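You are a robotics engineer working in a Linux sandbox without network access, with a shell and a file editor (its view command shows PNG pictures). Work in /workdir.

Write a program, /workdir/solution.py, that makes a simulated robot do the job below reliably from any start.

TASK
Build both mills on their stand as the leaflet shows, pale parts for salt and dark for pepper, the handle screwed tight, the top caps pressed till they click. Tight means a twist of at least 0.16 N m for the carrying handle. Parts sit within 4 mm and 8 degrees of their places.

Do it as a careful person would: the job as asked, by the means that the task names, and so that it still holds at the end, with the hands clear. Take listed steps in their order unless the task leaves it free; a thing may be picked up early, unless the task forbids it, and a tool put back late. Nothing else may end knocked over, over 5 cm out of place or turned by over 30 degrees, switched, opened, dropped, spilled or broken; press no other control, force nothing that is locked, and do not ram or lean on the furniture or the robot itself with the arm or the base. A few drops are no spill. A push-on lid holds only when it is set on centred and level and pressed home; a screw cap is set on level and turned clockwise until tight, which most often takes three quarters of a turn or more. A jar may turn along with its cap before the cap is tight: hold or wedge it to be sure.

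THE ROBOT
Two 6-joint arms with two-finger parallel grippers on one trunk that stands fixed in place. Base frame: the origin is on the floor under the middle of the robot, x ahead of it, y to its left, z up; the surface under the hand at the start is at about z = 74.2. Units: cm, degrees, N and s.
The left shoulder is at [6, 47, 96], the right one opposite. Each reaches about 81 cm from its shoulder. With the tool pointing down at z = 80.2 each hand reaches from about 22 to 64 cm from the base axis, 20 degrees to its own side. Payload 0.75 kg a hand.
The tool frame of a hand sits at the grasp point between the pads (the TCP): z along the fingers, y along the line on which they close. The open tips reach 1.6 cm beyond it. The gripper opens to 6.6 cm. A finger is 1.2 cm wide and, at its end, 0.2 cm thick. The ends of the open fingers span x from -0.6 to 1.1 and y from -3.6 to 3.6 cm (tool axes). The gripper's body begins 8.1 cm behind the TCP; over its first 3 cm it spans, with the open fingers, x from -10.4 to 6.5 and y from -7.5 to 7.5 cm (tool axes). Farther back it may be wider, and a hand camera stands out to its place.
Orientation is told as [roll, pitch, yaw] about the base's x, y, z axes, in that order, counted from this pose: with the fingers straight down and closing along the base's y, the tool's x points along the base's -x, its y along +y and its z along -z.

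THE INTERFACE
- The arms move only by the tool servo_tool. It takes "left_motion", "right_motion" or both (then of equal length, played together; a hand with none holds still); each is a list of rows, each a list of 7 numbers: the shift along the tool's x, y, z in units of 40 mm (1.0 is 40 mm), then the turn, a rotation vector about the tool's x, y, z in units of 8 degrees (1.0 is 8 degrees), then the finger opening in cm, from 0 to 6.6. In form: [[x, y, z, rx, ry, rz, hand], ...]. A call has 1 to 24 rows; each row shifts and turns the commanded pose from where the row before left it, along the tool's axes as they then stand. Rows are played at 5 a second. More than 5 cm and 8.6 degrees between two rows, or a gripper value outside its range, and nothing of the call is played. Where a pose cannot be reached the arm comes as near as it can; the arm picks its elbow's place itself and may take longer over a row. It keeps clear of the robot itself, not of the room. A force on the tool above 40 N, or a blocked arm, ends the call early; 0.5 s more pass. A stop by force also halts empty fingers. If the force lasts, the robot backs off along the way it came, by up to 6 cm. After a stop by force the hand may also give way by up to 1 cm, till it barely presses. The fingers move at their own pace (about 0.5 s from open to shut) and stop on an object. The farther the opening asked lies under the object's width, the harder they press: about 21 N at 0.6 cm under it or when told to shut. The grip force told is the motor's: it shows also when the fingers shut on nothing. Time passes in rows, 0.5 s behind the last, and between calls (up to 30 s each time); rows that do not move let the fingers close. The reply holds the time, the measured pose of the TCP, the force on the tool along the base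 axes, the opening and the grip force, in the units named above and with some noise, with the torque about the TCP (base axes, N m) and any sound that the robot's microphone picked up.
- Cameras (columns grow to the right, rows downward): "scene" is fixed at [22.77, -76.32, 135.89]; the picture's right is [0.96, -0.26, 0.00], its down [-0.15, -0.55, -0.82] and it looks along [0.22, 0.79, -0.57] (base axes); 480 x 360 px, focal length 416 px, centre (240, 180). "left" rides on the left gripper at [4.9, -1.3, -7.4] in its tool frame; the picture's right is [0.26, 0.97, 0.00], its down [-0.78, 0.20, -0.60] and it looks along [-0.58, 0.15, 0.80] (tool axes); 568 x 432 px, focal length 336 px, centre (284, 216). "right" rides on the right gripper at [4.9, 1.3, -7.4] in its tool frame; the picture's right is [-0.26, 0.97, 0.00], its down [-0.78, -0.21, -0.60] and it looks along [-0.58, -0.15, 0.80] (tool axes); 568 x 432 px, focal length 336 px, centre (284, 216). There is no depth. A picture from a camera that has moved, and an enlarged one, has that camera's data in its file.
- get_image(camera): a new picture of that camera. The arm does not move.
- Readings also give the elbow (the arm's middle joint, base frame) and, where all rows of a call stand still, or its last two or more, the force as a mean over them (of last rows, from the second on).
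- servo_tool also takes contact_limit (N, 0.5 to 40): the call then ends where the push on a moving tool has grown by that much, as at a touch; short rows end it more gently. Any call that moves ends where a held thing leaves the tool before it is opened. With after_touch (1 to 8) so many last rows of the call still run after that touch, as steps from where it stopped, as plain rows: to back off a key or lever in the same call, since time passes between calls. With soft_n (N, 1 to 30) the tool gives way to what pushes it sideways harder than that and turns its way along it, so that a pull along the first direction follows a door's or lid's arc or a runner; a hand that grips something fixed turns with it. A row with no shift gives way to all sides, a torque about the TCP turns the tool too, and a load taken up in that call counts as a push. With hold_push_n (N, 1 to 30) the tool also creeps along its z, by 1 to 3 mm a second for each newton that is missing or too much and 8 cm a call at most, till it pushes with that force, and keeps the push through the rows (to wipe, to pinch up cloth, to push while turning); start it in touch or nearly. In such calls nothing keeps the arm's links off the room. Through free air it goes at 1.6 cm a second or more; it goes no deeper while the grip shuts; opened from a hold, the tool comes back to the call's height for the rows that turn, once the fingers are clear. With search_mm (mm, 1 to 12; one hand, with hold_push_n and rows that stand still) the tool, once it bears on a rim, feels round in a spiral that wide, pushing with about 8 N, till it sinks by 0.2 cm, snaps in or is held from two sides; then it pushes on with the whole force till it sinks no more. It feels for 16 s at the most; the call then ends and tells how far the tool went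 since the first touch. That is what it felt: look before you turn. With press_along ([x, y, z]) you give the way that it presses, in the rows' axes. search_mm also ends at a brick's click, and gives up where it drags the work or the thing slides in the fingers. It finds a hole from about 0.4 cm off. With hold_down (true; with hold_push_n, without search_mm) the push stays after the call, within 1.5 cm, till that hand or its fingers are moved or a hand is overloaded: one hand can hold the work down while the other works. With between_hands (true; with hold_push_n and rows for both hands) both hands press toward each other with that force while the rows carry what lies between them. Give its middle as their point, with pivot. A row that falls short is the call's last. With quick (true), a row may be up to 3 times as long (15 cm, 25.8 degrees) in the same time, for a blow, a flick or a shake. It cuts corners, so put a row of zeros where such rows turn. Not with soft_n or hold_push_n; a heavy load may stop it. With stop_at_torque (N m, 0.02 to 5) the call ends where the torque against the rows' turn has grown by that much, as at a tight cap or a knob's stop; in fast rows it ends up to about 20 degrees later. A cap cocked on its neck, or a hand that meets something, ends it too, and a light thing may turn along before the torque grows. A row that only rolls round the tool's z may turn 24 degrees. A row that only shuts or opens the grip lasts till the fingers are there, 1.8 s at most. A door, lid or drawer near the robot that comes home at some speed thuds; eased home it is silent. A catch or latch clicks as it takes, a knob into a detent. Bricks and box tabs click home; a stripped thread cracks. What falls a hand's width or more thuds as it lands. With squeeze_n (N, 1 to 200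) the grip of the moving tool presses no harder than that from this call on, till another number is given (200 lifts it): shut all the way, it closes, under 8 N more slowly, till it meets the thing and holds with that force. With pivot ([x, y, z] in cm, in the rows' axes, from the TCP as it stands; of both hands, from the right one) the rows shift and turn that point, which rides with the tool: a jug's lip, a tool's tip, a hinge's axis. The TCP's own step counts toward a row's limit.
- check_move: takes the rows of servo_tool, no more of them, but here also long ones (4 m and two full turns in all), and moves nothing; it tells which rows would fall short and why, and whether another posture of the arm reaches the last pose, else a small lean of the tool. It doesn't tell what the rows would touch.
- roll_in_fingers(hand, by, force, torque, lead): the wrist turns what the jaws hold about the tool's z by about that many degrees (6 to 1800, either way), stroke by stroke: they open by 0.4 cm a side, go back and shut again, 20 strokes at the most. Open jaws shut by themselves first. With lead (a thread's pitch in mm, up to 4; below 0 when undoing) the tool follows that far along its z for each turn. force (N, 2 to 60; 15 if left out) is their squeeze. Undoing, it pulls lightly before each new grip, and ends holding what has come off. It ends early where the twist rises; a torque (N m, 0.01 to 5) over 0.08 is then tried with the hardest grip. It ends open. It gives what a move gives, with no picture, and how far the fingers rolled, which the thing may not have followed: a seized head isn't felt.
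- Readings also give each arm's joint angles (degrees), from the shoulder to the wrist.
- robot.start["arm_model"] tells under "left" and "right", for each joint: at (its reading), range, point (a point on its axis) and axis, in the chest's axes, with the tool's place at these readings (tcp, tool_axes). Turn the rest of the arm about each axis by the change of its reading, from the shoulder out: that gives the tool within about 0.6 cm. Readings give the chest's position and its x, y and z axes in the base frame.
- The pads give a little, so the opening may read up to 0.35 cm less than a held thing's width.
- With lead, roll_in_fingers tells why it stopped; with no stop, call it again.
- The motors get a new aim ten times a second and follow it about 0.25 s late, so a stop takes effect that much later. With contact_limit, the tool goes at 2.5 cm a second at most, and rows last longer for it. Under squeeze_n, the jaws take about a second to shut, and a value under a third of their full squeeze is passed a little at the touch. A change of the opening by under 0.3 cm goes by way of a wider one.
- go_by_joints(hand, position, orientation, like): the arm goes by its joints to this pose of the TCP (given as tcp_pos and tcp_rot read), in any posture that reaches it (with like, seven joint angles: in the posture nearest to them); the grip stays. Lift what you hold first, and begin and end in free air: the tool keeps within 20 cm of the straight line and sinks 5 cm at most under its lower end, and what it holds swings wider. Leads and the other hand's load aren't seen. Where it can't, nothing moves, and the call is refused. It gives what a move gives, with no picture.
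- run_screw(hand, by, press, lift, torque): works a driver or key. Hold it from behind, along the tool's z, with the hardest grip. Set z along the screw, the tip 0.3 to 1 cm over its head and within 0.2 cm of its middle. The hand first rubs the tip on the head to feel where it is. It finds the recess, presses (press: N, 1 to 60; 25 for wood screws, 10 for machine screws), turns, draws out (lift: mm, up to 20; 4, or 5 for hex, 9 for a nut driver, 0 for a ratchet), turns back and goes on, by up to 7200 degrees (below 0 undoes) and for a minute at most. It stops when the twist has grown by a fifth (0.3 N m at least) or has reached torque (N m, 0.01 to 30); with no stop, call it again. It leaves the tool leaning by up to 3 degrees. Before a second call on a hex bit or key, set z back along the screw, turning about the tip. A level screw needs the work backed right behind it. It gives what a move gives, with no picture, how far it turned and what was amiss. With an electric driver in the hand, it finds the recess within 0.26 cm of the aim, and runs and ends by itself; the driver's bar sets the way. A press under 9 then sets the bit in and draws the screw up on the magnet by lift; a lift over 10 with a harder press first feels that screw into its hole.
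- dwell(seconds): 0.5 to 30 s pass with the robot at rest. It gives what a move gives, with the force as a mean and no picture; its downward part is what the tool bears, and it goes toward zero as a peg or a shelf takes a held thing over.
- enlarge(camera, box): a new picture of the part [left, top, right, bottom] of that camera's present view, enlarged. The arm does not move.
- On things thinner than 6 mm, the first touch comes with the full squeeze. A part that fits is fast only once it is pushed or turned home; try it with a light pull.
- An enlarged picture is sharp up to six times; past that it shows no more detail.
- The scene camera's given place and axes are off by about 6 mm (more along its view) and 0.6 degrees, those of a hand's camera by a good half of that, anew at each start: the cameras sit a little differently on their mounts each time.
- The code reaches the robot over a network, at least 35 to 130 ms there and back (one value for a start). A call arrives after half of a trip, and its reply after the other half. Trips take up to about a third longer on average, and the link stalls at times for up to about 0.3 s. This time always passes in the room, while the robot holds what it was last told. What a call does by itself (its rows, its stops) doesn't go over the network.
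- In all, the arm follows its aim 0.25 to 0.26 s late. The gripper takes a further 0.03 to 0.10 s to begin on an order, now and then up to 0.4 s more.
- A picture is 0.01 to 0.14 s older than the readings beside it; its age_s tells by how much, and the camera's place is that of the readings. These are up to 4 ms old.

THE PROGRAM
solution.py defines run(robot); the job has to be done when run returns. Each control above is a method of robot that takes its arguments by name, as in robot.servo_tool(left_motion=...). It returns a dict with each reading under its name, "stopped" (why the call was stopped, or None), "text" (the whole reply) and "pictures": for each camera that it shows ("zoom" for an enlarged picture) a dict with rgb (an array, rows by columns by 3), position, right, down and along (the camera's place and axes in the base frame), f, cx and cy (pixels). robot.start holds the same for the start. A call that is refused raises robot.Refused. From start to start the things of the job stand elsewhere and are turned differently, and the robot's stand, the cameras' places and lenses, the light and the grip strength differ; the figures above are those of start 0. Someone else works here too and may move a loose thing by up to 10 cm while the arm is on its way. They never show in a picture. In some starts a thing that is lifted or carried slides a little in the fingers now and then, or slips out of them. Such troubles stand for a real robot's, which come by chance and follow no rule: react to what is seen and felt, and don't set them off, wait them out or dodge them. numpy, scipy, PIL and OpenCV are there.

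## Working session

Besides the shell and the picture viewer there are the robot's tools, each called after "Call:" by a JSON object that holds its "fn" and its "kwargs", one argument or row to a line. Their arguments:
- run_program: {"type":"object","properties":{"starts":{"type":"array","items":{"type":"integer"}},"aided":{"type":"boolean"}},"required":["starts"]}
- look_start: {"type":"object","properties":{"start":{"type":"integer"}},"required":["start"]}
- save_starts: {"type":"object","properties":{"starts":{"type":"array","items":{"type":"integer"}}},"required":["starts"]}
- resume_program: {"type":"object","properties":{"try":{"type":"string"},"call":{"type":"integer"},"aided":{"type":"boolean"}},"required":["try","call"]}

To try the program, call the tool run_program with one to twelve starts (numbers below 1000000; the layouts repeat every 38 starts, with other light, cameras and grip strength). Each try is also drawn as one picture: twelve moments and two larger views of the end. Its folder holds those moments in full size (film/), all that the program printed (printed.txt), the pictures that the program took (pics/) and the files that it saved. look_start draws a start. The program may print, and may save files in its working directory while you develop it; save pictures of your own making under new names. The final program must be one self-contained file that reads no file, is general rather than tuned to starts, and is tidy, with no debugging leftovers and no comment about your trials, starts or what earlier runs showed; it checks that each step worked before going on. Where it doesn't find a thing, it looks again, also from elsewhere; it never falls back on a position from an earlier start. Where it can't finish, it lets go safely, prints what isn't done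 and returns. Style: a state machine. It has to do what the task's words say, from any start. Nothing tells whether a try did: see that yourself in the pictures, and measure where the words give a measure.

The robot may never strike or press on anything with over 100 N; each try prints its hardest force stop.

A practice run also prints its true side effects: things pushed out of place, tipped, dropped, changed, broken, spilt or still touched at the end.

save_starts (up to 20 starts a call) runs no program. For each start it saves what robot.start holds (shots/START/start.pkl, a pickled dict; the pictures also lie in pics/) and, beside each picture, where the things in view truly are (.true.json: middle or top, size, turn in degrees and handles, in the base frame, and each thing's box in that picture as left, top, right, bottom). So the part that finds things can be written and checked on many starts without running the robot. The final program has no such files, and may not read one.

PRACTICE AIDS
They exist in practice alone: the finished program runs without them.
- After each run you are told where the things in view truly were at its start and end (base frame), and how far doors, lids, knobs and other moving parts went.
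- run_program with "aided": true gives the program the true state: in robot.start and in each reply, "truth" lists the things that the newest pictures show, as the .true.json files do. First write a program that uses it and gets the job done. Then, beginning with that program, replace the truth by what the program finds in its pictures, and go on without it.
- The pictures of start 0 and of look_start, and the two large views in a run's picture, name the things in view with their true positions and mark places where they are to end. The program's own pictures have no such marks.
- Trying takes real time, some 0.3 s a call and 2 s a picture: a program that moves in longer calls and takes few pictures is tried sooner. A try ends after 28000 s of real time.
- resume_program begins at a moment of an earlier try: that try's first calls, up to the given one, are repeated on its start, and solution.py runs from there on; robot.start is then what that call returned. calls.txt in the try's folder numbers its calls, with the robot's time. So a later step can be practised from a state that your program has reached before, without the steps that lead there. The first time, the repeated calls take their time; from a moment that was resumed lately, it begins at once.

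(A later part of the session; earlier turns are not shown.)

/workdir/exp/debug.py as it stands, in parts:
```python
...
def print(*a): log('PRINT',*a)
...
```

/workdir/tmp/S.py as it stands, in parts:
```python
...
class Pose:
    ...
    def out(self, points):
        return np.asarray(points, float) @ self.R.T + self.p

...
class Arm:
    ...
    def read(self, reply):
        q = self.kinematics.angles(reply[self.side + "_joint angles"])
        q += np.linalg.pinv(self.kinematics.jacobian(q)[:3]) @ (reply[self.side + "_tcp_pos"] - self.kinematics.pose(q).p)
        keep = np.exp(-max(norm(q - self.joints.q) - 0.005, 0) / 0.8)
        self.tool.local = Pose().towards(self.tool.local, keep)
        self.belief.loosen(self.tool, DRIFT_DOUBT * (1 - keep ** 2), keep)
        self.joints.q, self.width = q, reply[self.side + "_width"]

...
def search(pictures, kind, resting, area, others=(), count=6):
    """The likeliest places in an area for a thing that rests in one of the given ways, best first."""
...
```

```bash
cd /workdir && grep -v "^      play" runs/023_start7/out.txt | cut -c1-200 | sed -n 231,420p | grep -v "settle" ; python3 - <<'E'
import re
for s in (0,7,9):
    L=open(f'/workdir/runs/023_start{s}/out.txt').read().split('\n')
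    for i,l in enumerate(L):
        m=re.search(r"play (\d+) (\w) (\d+) err \[(.*?)\] \[(.*?)\]",l)
        if m:
            e=list(map(float,m[4].split())); q=list(map(float,m[5].split()))
            if sum(x*x for x in e)**.5>1.6 or max(map(abs,q))>4: print(s,L[i-1][:100],'\n   ',l[:220])
E
```

```text
   see 559 x1 0.68 l ring:0.68(148) moved [-0.07 -0.18 -0.02] tilt 1.0 true [32.9, -6.6, 75.6] tilt 0 err [-0.3  -0.39 -0.11]
   see 561 x1 0.76 l ring:0.76(192) moved [0.   0.01 0.02] tilt 1.0 true [32.9, -6.6, 75.6] tilt 0 err [-0.3  -0.38 -0.09]
561 grasp ('ring', 'salt') t=878 real=1204 cpu=137
565 carry ('ring', 'salt') t=884 real=1213 cpu=137
566 align ('ring', 'salt') t=888 real=1220 cpu=137
   see 570 x1 0.70 lr ring:0.59(175)/0.83(94) spindle:0.85(18)/0.82(43) moved [0.14 0.38 0.05] tilt 0.3 true [50.4, 1.1, 93.1] tilt 1 err [-0.23 -0.14  0.02]
573 thread ('ring', 'salt') t=897 real=1242 cpu=138
   see 576 x1 0.70 lr ring:0.66(173)/0.75(115) moved [ 0.02  0.06 -0.05] tilt 1.1 true [49.9, 0.7, 90.1] tilt 1 err [-0.16 -0.15  0.11]
576 align ('ring', 'salt') t=898 real=1248 cpu=139
   see 583 x1 0.62 lr ring:0.70(165)/0.76(85) foot:0.63(215)/0.61(275) moved [-0.07  0.13 -0.  ] tilt 0.3 true [49.9, 1.0, 80.4] tilt 0 err [-0.21 -0.19  0.12]
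586 thread ('ring', 'salt') t=913 real=1285 cpu=140
587 align ('ring', 'salt') t=914 real=1289 cpu=140
   see 590 x1 0.59 lr ring:0.67(154)/0.75(97) foot:0.56(198)/0.62(237) moved [-0.11  0.15  0.08] tilt 2.6 true [49.8, 1.0, 79.7] tilt 3 err [-0.27 -0.19  0.09]
594 thread ('ring', 'salt') t=921 real=1302 cpu=141
595 lower ('ring', 'salt') t=923 real=1305 cpu=141
596 release ('ring', 'salt') t=924 real=1307 cpu=141
598 inspect ('ring', 'salt') t=928 real=1312 cpu=141
   see 600 x1 0.84 lr ring:0.79(127)/0.88(132) moved [-0.03  0.06 -0.32] tilt 0.4 true [49.9, 0.7, 77.6] tilt 0 err [-0.18 -0.15  0.09]
600 choose ('ring', 'pepper') t=928 real=1314 cpu=142
   plan right ring [ 33.32 -22.67  74.15] lean 50 heading 2  []
600 approach ('ring', 'pepper') t=928 real=1315 cpu=143
   see 603 x1 0.77 r ring:0.77(115) moved [ 0.03  0.02 -0.02] tilt 0.1 true [33.7, -22.4, 75.6] tilt 0 err [-0.35 -0.25 -0.06]
   see 605 x1 0.77 r ring:0.77(163) moved [ 0.05 -0.01 -0.01] tilt 0.1 true [33.7, -22.4, 75.6] tilt 0 err [-0.3  -0.26 -0.07]
605 grasp ('ring', 'pepper') t=941 real=1327 cpu=143
610 carry ('ring', 'pepper') t=949 real=1334 cpu=143
612 align ('ring', 'pepper') t=956 real=1341 cpu=144
   see 617 x1 0.69 rls ring:0.74(176)/0.71(105)/0.00(0) spindle:0.77(14)/0.76(36)/0.57(32) moved [ 0.02 -0.21  0.13] tilt 1.2 true [50.4, -14.2, 92.3] tilt 1 err [-0.28 -0.27  0.1 ]
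619 thread ('ring', 'pepper') t=965 real=1352 cpu=145
   see 622 x1 0.74 rl ring:0.76(175)/0.72(132) moved [ 0.06 -0.02 -0.04] tilt 0.7 true [50.8, -14.0, 90.0] tilt 1 err [-0.26 -0.23  0.05]
622 align ('ring', 'pepper') t=967 real=1358 cpu=146
   see 629 x1 0.61 rl ring:0.67(163)/0.74(119) foot:0.60(173)/0.63(278) moved [-0.01 -0.06  0.02] tilt 0.4 true [50.6, -14.2, 80.5] tilt 0 err [-0.22 -0.21  0.1 ]
631 thread ('ring', 'pepper') t=981 real=1390 cpu=147
632 lower ('ring', 'pepper') t=983 real=1393 cpu=147
632 release ('ring', 'pepper') t=983 real=1393 cpu=147
634 inspect ('ring', 'pepper') t=987 real=1402 cpu=147
   see 636 x1 0.67 rl ring:0.66(123)/0.69(132) moved [-0.05 -0.03 -0.12] tilt 0.1 true [50.5, -13.9, 77.6] tilt 0 err [-0.24 -0.27  0.1 ]
636 choose ('barrel', 'salt') t=987 real=1405 cpu=147
   plan left barrel [59.6   8.74 74.19] lean 40 heading -26  []
636 approach ('barrel', 'salt') t=987 real=1406 cpu=148
   see 639 x1 0.60 l barrel:0.60(245) moved [-0.02  0.04 -0.  ] tilt 0.1 true [59.8, 8.9, 77.6] tilt 0 err [-0.23 -0.12  0.08]
   see 641 x1 0.62 l barrel:0.62(315) moved [-0.01 -0.02  0.03] tilt 0.2 true [59.8, 8.9, 77.6] tilt 0 err [-0.24 -0.14  0.11]
641 grasp ('barrel', 'salt') t=1000 real=1421 cpu=148
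645 carry ('barrel', 'salt') t=1006 real=1427 cpu=148
646 align ('barrel', 'salt') t=1010 real=1431 cpu=149
   see 651 x1 0.72 lrs barrel:0.67(268)/0.85(186)/0.66(160) spindle:0.00(0)/0.84(41)/0.89(58) moved [ 0.21  0.14 -0.06] tilt 1.0 true [50.0, 0.9, 95.2] tilt 1 err [-0.23 -0.19  0.07]
654 thread ('barrel', 'salt') t=1018 real=1445 cpu=150
   see 658 x1 0.70 lrs barrel:0.73(271)/0.71(200)/0.66(149) moved [ 0.01  0.01 -0.02] tilt 0.4 true [49.9, 0.8, 92.0] tilt 1 err [-0.21 -0.18  0.1 ]
658 align ('barrel', 'salt') t=1020 real=1453 cpu=151
   see 665 x1 0.74 lrs barrel:0.76(257)/0.71(185)/0.75(78) ring:0.86(45)/0.89(160)/0.87(152) moved [-0.06  0.05 -0.01] tilt 0.2 true [49.8, 0.8, 83.9] tilt 0 err [-0.26 -0.19  0.08]
667 thread ('barrel', 'salt') t=1035 real=1483 cpu=152
668 lower ('barrel', 'salt') t=1037 real=1487 cpu=152
669 release ('barrel', 'salt') t=1038 real=1490 cpu=152
671 inspect ('barrel', 'salt') t=1042 real=1496 cpu=152
   see 673 x1 0.73 lr barrel:0.73(246)/0.73(254) moved [-0.04  0.08 -0.02] tilt 0.4 true [50.0, 0.7, 81.1] tilt 0 err [-0.24 -0.21  0.09]
673 choose ('barrel', 'pepper') t=1042 real=1499 cpu=153
   plan right barrel [ 64.35 -20.45  74.21] lean 40 heading 34  []
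673 approach ('barrel', 'pepper') t=1042 real=1499 cpu=154
   see 677 x1 0.69 r barrel:0.69(236) moved [0.01 0.03 0.  ] tilt 0.4 true [64.6, -20.1, 77.6] tilt 0 err [-0.26 -0.32  0.11]
   see 679 x1 0.71 r barrel:0.71(306) moved [-0.03 -0.01  0.01] tilt 0.4 true [64.6, -20.1, 77.6] tilt 0 err [-0.29 -0.33  0.12]
679 grasp ('barrel', 'pepper') t=1057 real=1514 cpu=154
683 carry ('barrel', 'pepper') t=1063 real=1523 cpu=154
684 align ('barrel', 'pepper') t=1066 real=1532 cpu=154
   see 688 x1 0.76 rl barrel:0.79(251)/0.74(193) spindle:0.73(1)/0.76(42) moved [ 0.   -0.02 -0.  ] tilt 0.6 true [50.5, -14.0, 94.7] tilt 0 err [-0.32 -0.28  0.09]
691 thread ('barrel', 'pepper') t=1075 real=1550 cpu=155
   see 694 x1 0.78 rl barrel:0.73(251)/0.84(205) moved [-0.04 -0.02 -0.01] tilt 0.1 true [50.8, -14.2, 92.1] tilt 0 err [-0.33 -0.3   0.05]
694 align ('barrel', 'pepper') t=1077 real=1555 cpu=155
   see 700 x1 0.61 rl barrel:0.69(242)/0.80(185) ring:0.54(33)/0.66(161) moved [ 0.06 -0.01 -0.01] tilt 0.1 true [50.6, -13.9, 84.1] tilt 0 err [-0.35 -0.23  0.09]
703 thread ('barrel', 'pepper') t=1089 real=1576 cpu=156
704 lower ('barrel', 'pepper') t=1090 real=1579 cpu=156
705 release ('barrel', 'pepper') t=1092 real=1584 cpu=156
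707 inspect ('barrel', 'pepper') t=1095 real=1592 cpu=156
   see 709 x1 0.75 rl barrel:0.69(234)/0.81(230) moved [-0.07 -0.03 -0.02] tilt 0.1 true [50.6, -13.8, 81.1] tilt 0 err [-0.34 -0.24  0.08]
709 choose ('collar', 'salt') t=1095 real=1596 cpu=157
   plan left collar [40.39 16.04 74.12] lean 25 heading -12  []
709 approach ('collar', 'salt') t=1095 real=1597 cpu=157
   see 712 x1 0.73 l collar:0.73(121) moved [ 0.02  0.06 -0.01] tilt 0.3 true [40.6, 16.2, 75.0] tilt 0 err [-0.19 -0.1  -0.08]
   see 714 x1 0.75 l collar:0.75(133) moved [ 0.01  0.03 -0.01] tilt 0.2 true [40.6, 16.2, 75.0] tilt 0 err [-0.19 -0.07 -0.09]
714 grasp ('collar', 'salt') t=1105 real=1610 cpu=158
718 carry ('collar', 'salt') t=1111 real=1618 cpu=158
719 align ('collar', 'salt') t=1115 real=1624 cpu=158
   see 724 x1 0.67 lrs collar:0.74(128)/0.63(130)/0.64(83) spindle:0.84(32)/0.94(36)/0.91(49) moved [0.09 0.13 0.1 ] tilt 0.5 true [50.0, 0.8, 92.3] tilt 1 err [-0.2  -0.13  0.03]
728 thread ('collar', 'salt') t=1124 real=1651 cpu=159
   see 732 x1 0.66 lrs collar:0.70(128)/0.64(126)/0.63(82) moved [0.   0.02 0.01] tilt 0.3 true [49.9, 0.7, 89.4] tilt 0 err [-0.21 -0.15  0.05]
732 align ('collar', 'salt') t=1126 real=1659 cpu=160
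   see 737 x1 0.67 lrs collar:0.70(120)/0.67(119)/0.62(78) barrel:0.97(117)/0.82(180)/1.00(202) moved [-0.01  0.02 -0.  ] tilt 0.1 true [50.1, 0.6, 87.1] tilt 0 err [-0.2  -0.14  0.01]
740 thread ('collar', 'salt') t=1136 real=1688 cpu=161
741 align ('collar', 'salt') t=1137 real=1695 cpu=161
   see 745 x1 0.63 lrs collar:0.67(121)/0.60(108)/0.63(77) barrel:0.92(131)/0.90(135)/1.04(182) moved [-0.02  0.01  0.02] tilt 0.7 true [49.9, 0.9, 85.9] tilt 1 err [-0.17 -0.22  0.03]
748 thread ('collar', 'salt') t=1143 real=1718 cpu=162
749 lower ('collar', 'salt') t=1144 real=1725 cpu=162
749 release ('collar', 'salt') t=1144 real=1725 cpu=162
751 inspect ('collar', 'salt') t=1148 real=1731 cpu=162
   see 754 x1 0.68 lrs collar:0.72(130)/0.61(158)/0.73(100) moved [-0.01  0.2   0.02] tilt 0.1 true [50.0, 0.6, 84.8] tilt 0 err [-0.26 -0.11  0.14]
754 choose ('collar', 'pepper') t=1148 real=1734 cpu=163
   plan right collar [ 40.58 -25.37  74.14] lean 15 heading 42  []
754 approach ('collar', 'pepper') t=1148 real=1735 cpu=164
   see 757 x1 0.83 r collar:0.83(111) moved [ 0.01  0.04 -0.02] tilt 0.3 true [40.9, -25.1, 75.0] tilt 0 err [-0.31 -0.23 -0.08]
   see 759 x1 0.85 r collar:0.85(123) moved [-0.02 -0.01  0.01] tilt 0.4 true [40.9, -25.1, 75.0] tilt 0 err [-0.33 -0.24 -0.07]
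759 grasp ('collar', 'pepper') t=1159 real=1752 cpu=164
763 carry ('collar', 'pepper') t=1165 real=1763 cpu=164
764 align ('collar', 'pepper') t=1168 real=1770 cpu=165
   see 769 x1 0.67 rls collar:0.74(114)/0.62(114)/0.62(90) spindle:0.68(34)/0.80(36)/0.67(12) moved [0.11 0.14 0.06] tilt 1.0 true [50.6, -13.6, 92.2] tilt 0 err [-0.3  -0.23  0.1 ]
774 thread ('collar', 'pepper') t=1180 real=1793 cpu=166
   see 778 x1 0.66 rls collar:0.73(114)/0.57(119)/0.66(51) moved [-0.05 -0.01 -0.02] tilt 0.3 true [50.7, -13.9, 89.5] tilt 1 err [-0.28 -0.2   0.15]
778 align ('collar', 'pepper') t=1181 real=1802 cpu=167
   see 782 x1 0.72 rl collar:0.77(107)/0.67(112) barrel:0.91(130)/0.76(181) moved [ 0.01 -0.03  0.04] tilt 0.3 true [50.5, -13.8, 87.0] tilt 1 err [-0.32 -0.24  0.02]
784 thread ('collar', 'pepper') t=1189 real=1822 cpu=167
785 lower ('collar', 'pepper') t=1191 real=1826 cpu=167
785 release ('collar', 'pepper') t=1191 real=1826 cpu=167
787 inspect ('collar', 'pepper') t=1195 real=1831 cpu=167
   see 789 x1 0.73 rl collar:0.81(115)/0.66(159) moved [ 0.03 -0.02  0.02] tilt 0.1 true [50.6, -13.7, 84.8] tilt 0 err [-0.28 -0.24  0.12]
789 choose ('head', 'salt') t=1195 real=1834 cpu=168
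   plan left head [52.26 19.58 74.07] lean 25 heading -1  []
789 approach ('head', 'salt') t=1195 real=1834 cpu=169
   see 792 x1 0.77 l head:0.77(101) moved [-0.04  0.01  0.02] tilt 0.9 true [52.4, 19.7, 75.6] tilt 0 err [-0.2  -0.11  0.08]
   see 794 x1 0.72 l head:0.72(127) moved [ 0.    0.04 -0.  ] tilt 1.1 true [52.4, 19.7, 75.6] tilt 0 err [-0.21 -0.07  0.08]
794 grasp ('head', 'salt') t=1207 real=1847 cpu=169
798 carry ('head', 'salt') t=1212 real=1854 cpu=169
799 align ('head', 'salt') t=1217 real=1861 cpu=169
   see 804 x1 0.73 lrs head:0.72(115)/0.75(105)/0.72(37) spindle:0.66(26)/0.90(36)/0.71(29) moved [0.14 0.14 0.04] tilt 0.5 true [50.1, 0.7, 93.2] tilt 1 err [-0.26 -0.18  0.15]
809 thread ('head', 'salt') t=1227 real=1882 cpu=170
   see 813 x1 0.73 lrs head:0.69(115)/0.77(103)/0.73(38) moved [ 0.01  0.   -0.01] tilt 0.3 true [50.0, 0.6, 90.9] tilt 1 err [-0.27 -0.15  0.11]
813 lower ('head', 'salt') t=1229 real=1891 cpu=171
815 release ('head', 'salt') t=1234 real=1906 cpu=172
817 inspect ('head', 'salt') t=1238 real=1918 cpu=172
   see 820 x1 0.75 lrs head:0.76(118)/0.71(94)/0.78(51) moved [-0.05  0.05 -0.04] tilt 1.1 true [50.1, 0.6, 87.2] tilt 0 err [-0.26 -0.12  0.15]
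820 choose ('head', 'pepper') t=1238 real=1922 cpu=173
   plan right head [ 53.07 -24.8   74.25] lean 15 heading 55  []
820 approach ('head', 'pepper') t=1238 real=1922 cpu=173
   see 823 x1 0.76 r head:0.76(99) moved [ 0.02  0.12 -0.03] tilt 0.8 true [53.4, -24.5, 75.7] tilt 0 err [-0.31 -0.15  0.12]
   see 825 x1 0.73 r head:0.73(112) moved [ 0.01  0.   -0.  ] tilt 1.0 true [53.4, -24.5, 75.7] tilt 0 err [-0.33 -0.19  0.11]
825 grasp ('head', 'pepper') t=1249 real=1936 cpu=174
831 carry ('head', 'pepper') t=1257 real=1946 cpu=174
832 align ('head', 'pepper') t=1260 real=1951 cpu=174
   see 837 x1 0.74 rls head:0.77(109)/0.80(96)/0.78(45) spindle:0.63(7)/0.79(37)/0.72(15) moved [-0.04 -0.1   0.12] tilt 1.5 true [50.5, -13.8, 93.0] tilt 1 err [-0.27 -0.31  0.15]
842 thread ('head', 'pepper') t=1272 real=1972 cpu=175
   see 846 x1 0.73 rls head:0.71(109)/0.72(94)/0.81(20) moved [ 0.01 -0.02 -0.  ] tilt 0.0 true [50.5, -13.8, 90.0] tilt 1 err [-0.29 -0.24  0.15]
846 lower ('head', 'pepper') t=1273 real=1981 cpu=176
848 release ('head', 'pepper') t=1278 real=1999 cpu=176
850 inspect ('head', 'pepper') t=1282 real=2011 cpu=176
   see 853 x1 0.72 rls head:0.78(107)/0.64(95)/0.74(35) moved [-0.24 -0.08 -0.02] tilt 0.4 true [50.7, -13.9, 87.2] tilt 0 err [-0.31 -0.23  0.15]
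853 choose ('cap', 'salt') t=1282 real=2015 cpu=177
   plan left cap [53.47 11.2  74.19] lean 30 heading -37  []
853 approach ('cap', 'salt') t=1282 real=2015 cpu=177
   see 856 x1 0.86 l cap:0.86(55) moved [ 0.   -0.01 -0.  ] tilt 0.2 
   see 858 x1 0.84 l cap:0.84(71) moved [ 0.02  0.   -0.  ] tilt 0.1 
858 grasp ('cap', 'salt') t=1292 real=2027 cpu=178
862 carry ('cap', 'salt') t=1298 real=2036 cpu=178
863 align ('cap', 'salt') t=1301 real=2042 cpu=178
   see 868 x1 0.85 lrs cap:0.80(64)/0.90(36)/0.96(19) spindle:0.80(16)/0.91(14)/0.84(14) moved [0.08 0.19 0.02] tilt 0.5 
   see 874 x1 0.83 lrs cap:0.77(66)/0.85(36)/0.93(18) spindle:0.81(6)/0.90(12)/0.80(6) moved [ 0.03 -0.03 -0.03] tilt 0.2 
878 thread ('cap', 'salt') t=1316 real=2074 cpu=180
879 lower ('cap', 'salt') t=1318 real=2080 cpu=180
879 press ('cap', 'salt') t=1318 real=2080 cpu=180
   !! 880 servo_tool None snap
881 release ('cap', 'salt') t=1320 real=2102 cpu=180
883 inspect ('cap', 'salt') t=1324 real=2118 cpu=180
   see 886 x1 0.69 lrs cap:0.64(66)/0.73(66)/0.71(15) moved [-0.18  0.28  0.09] tilt 1.0 
886 choose ('cap', 'pepper') t=1324 real=2122 cpu=181
   plan right cap [ 57.81 -18.34  74.21] lean 40 heading 79  []
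886 approach ('cap', 'pepper') t=1324 real=2123 cpu=182
   see 889 x1 0.88 r cap:0.88(53) moved [ 0.01  0.05 -0.  ] tilt 0.2 
   see 891 x1 0.84 r cap:0.84(69) moved [-0.05  0.02 -0.  ] tilt 0.1 
0    see 477 x1 0.71 l ring:0.71(145) moved [ 0.07  0.04 -0.  ] tilt 0.4 true [30.5, 16.7, 75.6] tilt  
          play 478 l 5 err [-2.52 -0.27  3.06] [-4.77 -6.17  1.31 -7.63  3.18  4.38] F [5.2, -9.7, -2.6] M [-0.09, 0.68, 0.07] w 6.59 0.1
0 479 grasp ('ring', 'salt') t=728 real=960 cpu=123 
          play 481 l 9 err [-4.08 -0.51  5.15] [ -7.5  -10.61   2.93 -11.99   4.16   6.53] F [-3.1, 5.3, 4.2] M [0.14, -0.21, 0.25] w 6.59 0.1
0       play 481 l 9 err [-4.08 -0.51  5.15] [ -7.5  -10.61   2.93 -11.99   4.16   6.53] F [-3.1, 5.3, 
          play 482 l 2 err [-2.67  0.26  4.38] [ -4.52 -10.52   3.99 -10.4    1.59   6.44] F [0.2, -4.9, 0.1] M [0.07, -0.18, 0.21] w 6.59 0.0
0       play 482 l 2 err [-2.67  0.26  4.38] [ -4.52 -10.52   3.99 -10.4    1.59   6.44] F [0.2, -4.9, 
          play 483 l 2 err [-0.31 -2.49  6.24] [ -1.28 -11.16   0.32  -6.83  -2.15   9.62] F [-4.5, 6.5, 4.1] M [0.03, -0.16, 0.2] w 6.59 0.1
0       play 483 l 2 err [-0.31 -2.49  6.24] [ -1.28 -11.16   0.32  -6.83  -2.15   9.62] F [-4.5, 6.5, 
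          play 484 l 2 err [ 0.92 -2.93  7.16] [  0.21 -10.93  -0.68  -0.88  -2.33   8.98] F [-4.2, 6.4, 3.5] M [0.0, -0.08, 0.02] w 6.59 0.1
0       play 484 l 2 err [ 0.92 -2.93  7.16] [  0.21 -10.93  -0.68  -0.88  -2.33   8.98] F [-4.2, 6.4, 
          play 485 l 2 err [ 0.49 -2.67  7.22] [ -0.38 -11.52   0.07  -0.84  -1.99   2.96] F [1.0, -1.7, 3.5] M [0.03, 0.32, -0.11] w 6.59 0.0
0       play 485 l 2 err [ 0.49 -2.67  7.22] [ -0.38 -11.52   0.07  -0.84  -1.99   2.96] F [1.0, -1.7, 
          play 486 l 2 err [ 1.19 -2.35  7.82] [ -0.01 -12.05   0.34   0.22  -0.23   0.22] F [-0.3, -1.0, 3.3] M [-0.04, -0.25, 0.13] w 6.59 0.0
0 489 survey ('ring', 'salt') t=741 real=971 cpu=123 
          play 490 l 16 err [-0.71  1.83  4.21] [ 13.8   -9.5   -0.5  -12.12   1.42  14.4 ] F [1.6, -2.9, -5.6] M [-0.07, -0.31, 0.07] w 6.56 0.0
0 528 approach ('ring', 'salt') t=793 real=1075 cpu=151 
          play 529 l 15 err [0.66 0.84 0.82] [ 1.24 -1.58  0.14 -2.11  1.22  4.32] F [-0.4, -1.3, 4.7] M [0.13, -0.18, 0.24] w 6.56 0.0
0    see 530 x1 0.70 l ring:0.70(129) moved [0.06 0.01 0.01] tilt 0.3 true [30.5, 16.7, 75.6] tilt 0 e 
          play 531 l 6 err [-2.27  0.99  3.62] [ -4.03  -7.75   2.03 -10.55   4.49   9.5 ] F [1.2, -1.8, 4.7] M [0.16, -0.21, 0.26] w 6.56 0.0
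0 532 grasp ('ring', 'salt') t=825 real=1113 cpu=152 
          play 534 l 9 err [-3.32  1.43  5.15] [ -5.53 -11.24   3.35 -15.94   5.59  14.08] F [-2.2, 7.6, 4.9] M [0.11, -0.22, 0.23] w 6.56 0.0
0       play 534 l 9 err [-3.32  1.43  5.15] [ -5.53 -11.24   3.35 -15.94   5.59  14.08] F [-2.2, 7.6, 
          play 535 l 2 err [-3.52  2.68  3.85] [ -7.01  -8.48   1.53 -25.56  10.64  18.62] F [1.0, -10.1, -3.8] M [0.21, 0.02, 0.21] w 6.56 0.0
0       play 535 l 2 err [-3.52  2.68  3.85] [ -7.01  -8.48   1.53 -25.56  10.64  18.62] F [1.0, -10.1 
          play 536 l 2 err [-2.88  2.69  3.15] [ -1.79  -9.98   1.48 -35.82   3.31  27.14] F [-0.5, -2.8, 3.2] M [0.16, -0.07, 0.19] w 6.56 0.1
0       play 536 l 2 err [-2.88  2.69  3.15] [ -1.79  -9.98   1.48 -35.82   3.31  27.14] F [-0.5, -2.8 
          play 537 l 2 err [-2.26  1.99  3.06] [  0.64  -9.73   0.59 -48.69   0.22  39.53] F [-1.6, 0.1, 4.3] M [0.23, -0.06, 0.17] w 6.56 0.1
0       play 537 l 2 err [-2.26  1.99  3.06] [  0.64  -9.73   0.59 -48.69   0.22  39.53] F [-1.6, 0.1, 
          play 538 l 2 err [-2.34  1.57  3.  ] [  0.18  -8.96   0.32 -57.18   1.28  47.25] F [-2.4, 2.7, 5.1] M [0.26, -0.05, 0.16] w 6.56 0.1
0       play 538 l 2 err [-2.34  1.57  3.  ] [  0.18  -8.96   0.32 -57.18   1.28  47.25] F [-2.4, 2.7, 
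          play 539 l 2 err [-2.84  1.12  2.98] [  0.55  -8.61   0.24 -73.44   3.29  63.49] F [-4.4, 4.0, 4.1] M [0.32, -0.02, 0.04] w 6.56 0.1
0 542 survey ('ring', 'salt') t=838 real=1126 cpu=152 
          play 543 l 12 err [0.46 1.1  3.34] [10.64  4.27 -9.56 -8.72 12.63  2.62] F [1.6, -2.4, -5.8] M [-0.06, -0.27, 0.09] w 6.57 0.0
0 581 approach ('ring', 'salt') t=890 real=1220 cpu=184 
          play 583 l 26 err [0.86 1.33 1.44] [ 1.6  -2.92  1.38 -2.17  1.18 -2.29] F [-0.9, 9.0, 3.5] M [0.18, -0.1, 0.26] w 6.57 0.1
0 625 approach ('ring', 'salt') t=983 real=1373 cpu=223 
          play 627 l 27 err [0.88 1.15 0.93] [ 1.31 -2.12  1.65 -1.28  0.57 -1.9 ] F [-1.0, 11.1, 3.0] M [0.24, -0.02, 0.35] w 6.57 0.2
0    see 628 x3 0.37 l ring:0.37(139) moved [-0.57  0.01  0.13] tilt 103.5 true [37.7, -18.3, 75.6] ti 
          play 629 l 7 err [-1.51  1.78  4.58] [-1.12 -7.92  4.48 -4.41  3.92  0.35] F [-1.0, 9.4, 3.6] M [0.21, -0.03, 0.28] w 6.57 0.0
0 630 withdraw ('ring', 'salt') t=1021 real=1418 cpu=224 
          play 631 l 4 err [-1.54  1.85  4.4 ] [-1.26 -6.39  1.32 -4.26  6.26  1.18] F [0.9, -3.2, -5.9] M [-0.28, 0.02, -0.24] w 6.57 0.0
0 631 approach ('ring', 'salt') t=1023 real=1421 cpu=225 
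          play 632 l 5 err [-0.4   0.27  2.28] [-0.3  -3.4   1.33 -1.23  0.95  0.18] F [-0.8, 11.8, 4.0] M [0.22, -0.04, 0.22] w 6.57 0.0
0    see 633 x1 0.54 l ring:0.54(137) moved [-0.13  0.13 -0.01] tilt 110.6 true [37.7, -18.3, 75.6] ti 
          play 634 l 8 err [-2.88  0.24  5.08] [-3.22 -7.2   2.77 -2.64  4.15  0.14] F [-2.0, 9.3, 3.9] M [0.22, -0.07, 0.27] w 6.57 0.1
0 635 grasp ('ring', 'salt') t=1026 real=1427 cpu=226 
          play 637 l 11 err [-3.59  0.05  7.09] [ -4.06 -10.01   4.12  -3.13   4.96  -0.21] F [-2.4, 10.0, 2.5] M [0.24, -0.03, 0.24] w 6.57 0.1
0       play 637 l 11 err [-3.59  0.05  7.09] [ -4.06 -10.01   4.12  -3.13   4.96  -0.21] F [-2.4, 10. 
          play 638 l 2 err [-2.72  0.25  5.84] [-3.08 -8.93  4.13 -3.07  3.37 -0.04] F [-3.0, -13.1, 2.9] M [0.46, 0.95, 0.46] w 6.57 0.2
0       play 638 l 2 err [-2.72  0.25  5.84] [-3.08 -8.93  4.13 -3.07  3.37 -0.04] F [-3.0, -13.1, 2.9 
          play 639 l 2 err [ 0.39 -1.33  8.13] [  0.4  -10.01   1.86  -1.74  -0.29   1.8 ] F [-0.7, -3.8, 2.5] M [0.2, -0.01, 0.28] w 6.57 0.0
0       play 639 l 2 err [ 0.39 -1.33  8.13] [  0.4  -10.01   1.86  -1.74  -0.29   1.8 ] F [-0.7, -3.8 
          play 640 l 2 err [ 0.6  -2.24  9.42] [  0.11 -10.36   0.66   0.32  -0.3    0.36] F [-1.7, -0.5, 3.2] M [0.19, -0.19, 0.21] w 6.57 0.2
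0       play 640 l 2 err [ 0.6  -2.24  9.42] [  0.11 -10.36   0.66   0.32  -0.3    0.36] F [-1.7, -0.5 
          play 641 l 2 err [ 0.58 -2.63  9.53] [  0.08 -10.08  -0.21  -0.69  -0.56   0.83] F [-1.1, -1.4, 4.1] M [0.18, -0.09, 0.26] w 6.57 0.1
0       play 641 l 2 err [ 0.58 -2.63  9.53] [  0.08 -10.08  -0.21  -0.69  -0.56   0.83] F [-1.1, -1.4 
          play 642 l 2 err [ 0.42 -2.44  9.56] [ -0.3  -10.3    0.12  -0.26   0.11   0.39] F [-0.8, -2.6, 3.7] M [0.19, -0.14, 0.29] w 6.57 0.0
0 645 survey ('ring', 'salt') t=1041 real=1437 cpu=226 
          play 647 l 31 err [-0.33  1.62  3.31] [ 15.02  -7.87   0.27 -13.68   0.88  15.  ] F [6.1, -4.7, 3.6] M [-0.01, -0.29, 0.04] w 6.54 0.0
0 687 approach ('ring', 'salt') t=1134 real=1572 cpu=257 
          play 688 r 5 err [0.49 1.81 2.1 ] [ -1.52  -1.07  -9.56  18.24   6.07 -21.65] F [0.9, 3.5, 4.6] M [-0.15, -0.11, -0.19] w 6.6 0.0
0 689 withdraw ('ring', 'salt') t=1135 real=1574 cpu=258 
          play 690 r 4 err [-0.03  0.73  0.48] [-0.6   0.58 -3.23  3.84  2.09 -5.08] F [-0.2, -1.2, -7.4] M [0.21, 0.07, 0.18] w 6.6 0.0
7 97 engage ('handle', None) t=152 real=239 cpu=50 
          play 98 r 14 err [0.15 0.12 0.51] [ -2.09  -6.24  10.54  -1.42 -14.62  -7.25] F [-11.0, -15.0, 4.2] M [0.19, 0.16, 0.2] w 2.62 24.2
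7 101 recover ('handle', None) t=161 real=253 cpu=50 
          play 103 r 6 err [-0.54 -0.28 -0.18] [ -3.02  -5.23   8.6    3.46 -13.97 -11.67] F [9.3, 11.1, -4.1] M [0.08, -0.11, 0.22] w 5.26 0.1
7 103 survey ('handle', None) t=165 real=256 cpu=50 
          play 104 r 18 err [ 8.08 -3.56 -1.02] [-24.39  11.25  -5.1   12.62  -4.59 -42.31] F [9.5, 3.3, 2.8] M [-0.01, -0.25, -0.08] w 6.56 0.1
7       play 125 l 10 err [-0.07  0.02  0.01] [ 0.24 -0.83  0.64 -0.37 -0.82  0.4 ] F [5.3, -6.3, 3.4] 
          play 126 r 7 err [ 1.74 -1.83 -0.77] [ -5.16   0.76   0.85   1.16  -1.26 -10.66] F [1.1, -0.2, 4.6] M [-0.13, 0.25, 0.04] w 6.56 0.1
7       play 601 l 19 err [-0.11  0.03  0.04] [ 0.11 -0.85  0.58 -0.26 -0.65  0.41] F [6.0, -6.0, 2.4] 
          play 602 r 21 err [0.15 0.1  2.09] [-0.01 -4.49  0.04  3.41  0.55 -5.23] F [-1.1, -2.0, 5.7] M [-0.04, -0.05, -0.14] w 6.59 0.1
7    see 603 x1 0.77 r ring:0.77(115) moved [ 0.03  0.02 -0.02] tilt 0.1 true [33.7, -22.4, 75.6] tilt 
          play 604 r 8 err [0.13 0.61 1.74] [ 0.07 -3.49  0.34  0.68 -0.39 -0.69] F [-3.7, -5.6, 5.2] M [-0.06, -0.18, -0.15] w 6.59 0.0
9 62 engage ('handle', None) t=112 real=186 cpu=42 
          play 63 r 12 err [0.07 0.29 0.45] [ -3.14  -9.53  17.73   0.3  -20.4   -6.49] F [-5.4, -9.4, 3.9] M [0.0, 0.16, 0.16] w 2.63 31.7
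9 63 recover ('handle', None) t=114 real=189 cpu=42 
          play 66 r 6 err [-0.25 -0.55 -0.22] [ -4.8   -5.28   9.54  11.98 -17.8  -20.56] F [8.7, 13.6, -3.5] M [-0.18, 0.13, -0.17] w 5.23 0.1
9 66 survey ('handle', None) t=119 real=193 cpu=42 
          play 67 r 21 err [12.36 -3.36 -1.58] [-28.1   20.36 -11.51  16.69  -5.09 -48.84] F [10.2, 1.8, 0.8] M [-0.03, -0.23, -0.05] w 6.6 0.0
9       play 89 l 10 err [-0.11  0.03 -0.11] [-0.04 -0.74  0.77 -0.09 -0.8  -0.  ] F [6.0, -4.8, 3.6]  
          play 90 r 8 err [ 3.01 -2.45 -2.12] [ -8.72   3.25   1.18   3.79  -3.07 -15.76] F [8.9, 4.9, 1.3] M [-0.1, 0.27, -0.01] w 6.6 0.1
9       play 90 r 8 err [ 3.01 -2.45 -2.12] [ -8.72   3.25   1.18   3.79  -3.07 -15.76] F [8.9, 4.9, 1 
          play 92 r 7 err [ 0.71 -0.85  0.21] [-2.8  -0.06 -0.27  1.04 -0.86 -4.13] F [1.3, 1.3, -6.6] M [0.11, -0.24, -0.04] w 6.6 0.1
```

```bash
cd /workdir && ls runs | awk -F_ '{c[$1]++} END{for(k in c) if(c[k]>1) print k,c[k]}' | sort | tr '\n' ';'; echo; for d in runs/017_* runs/023_*; do echo $d $(ls -l --time-style=full-iso $d | awk '{print $7}' | cut -c1-8 | sort | sed -n '2p;$p'); done; ls runs/023_start9; sed -n 60,68p runs/023_start9/calls.txt | cut -c1-300; free -m; nproc; df -h /workdir | tail -1; du -sh runs/023_start7
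```

```text
006 2;009 2;010 2;012 2;014 3;015 2;016 3;017 4;023 3;
runs/017_start12 00:00:00 22:04:43
runs/017_start3 00:00:00 22:04:48
runs/017_start6 00:00:00 22:05:05
runs/017_start9 00:00:00 22:05:25
runs/023_start0 00:00:00 23:59:24
runs/023_start7 00:00:00 23:33:02
runs/023_start9 00:00:00 23:52:56
calls.txt
ck
film
film.png
out.txt
ov
pics
printed.txt
solution.py
60 108.5 s enlarge
61 110.3 s dwell
62 111.7 s servo_tool
63 114.2 s servo_tool
64 115.4 s dwell
65 116.7 s servo_tool
66 118.9 s servo_tool
67 124.3 s servo_tool
68 128.3 s servo_tool
               total        used        free      shared  buff/cache   available
Mem:            3984         329        3668          13         213        3655
Swap:              0           0           0
2
/dev/vda        252G  2.9G   79G   4% /
175M	runs/023_start7
```

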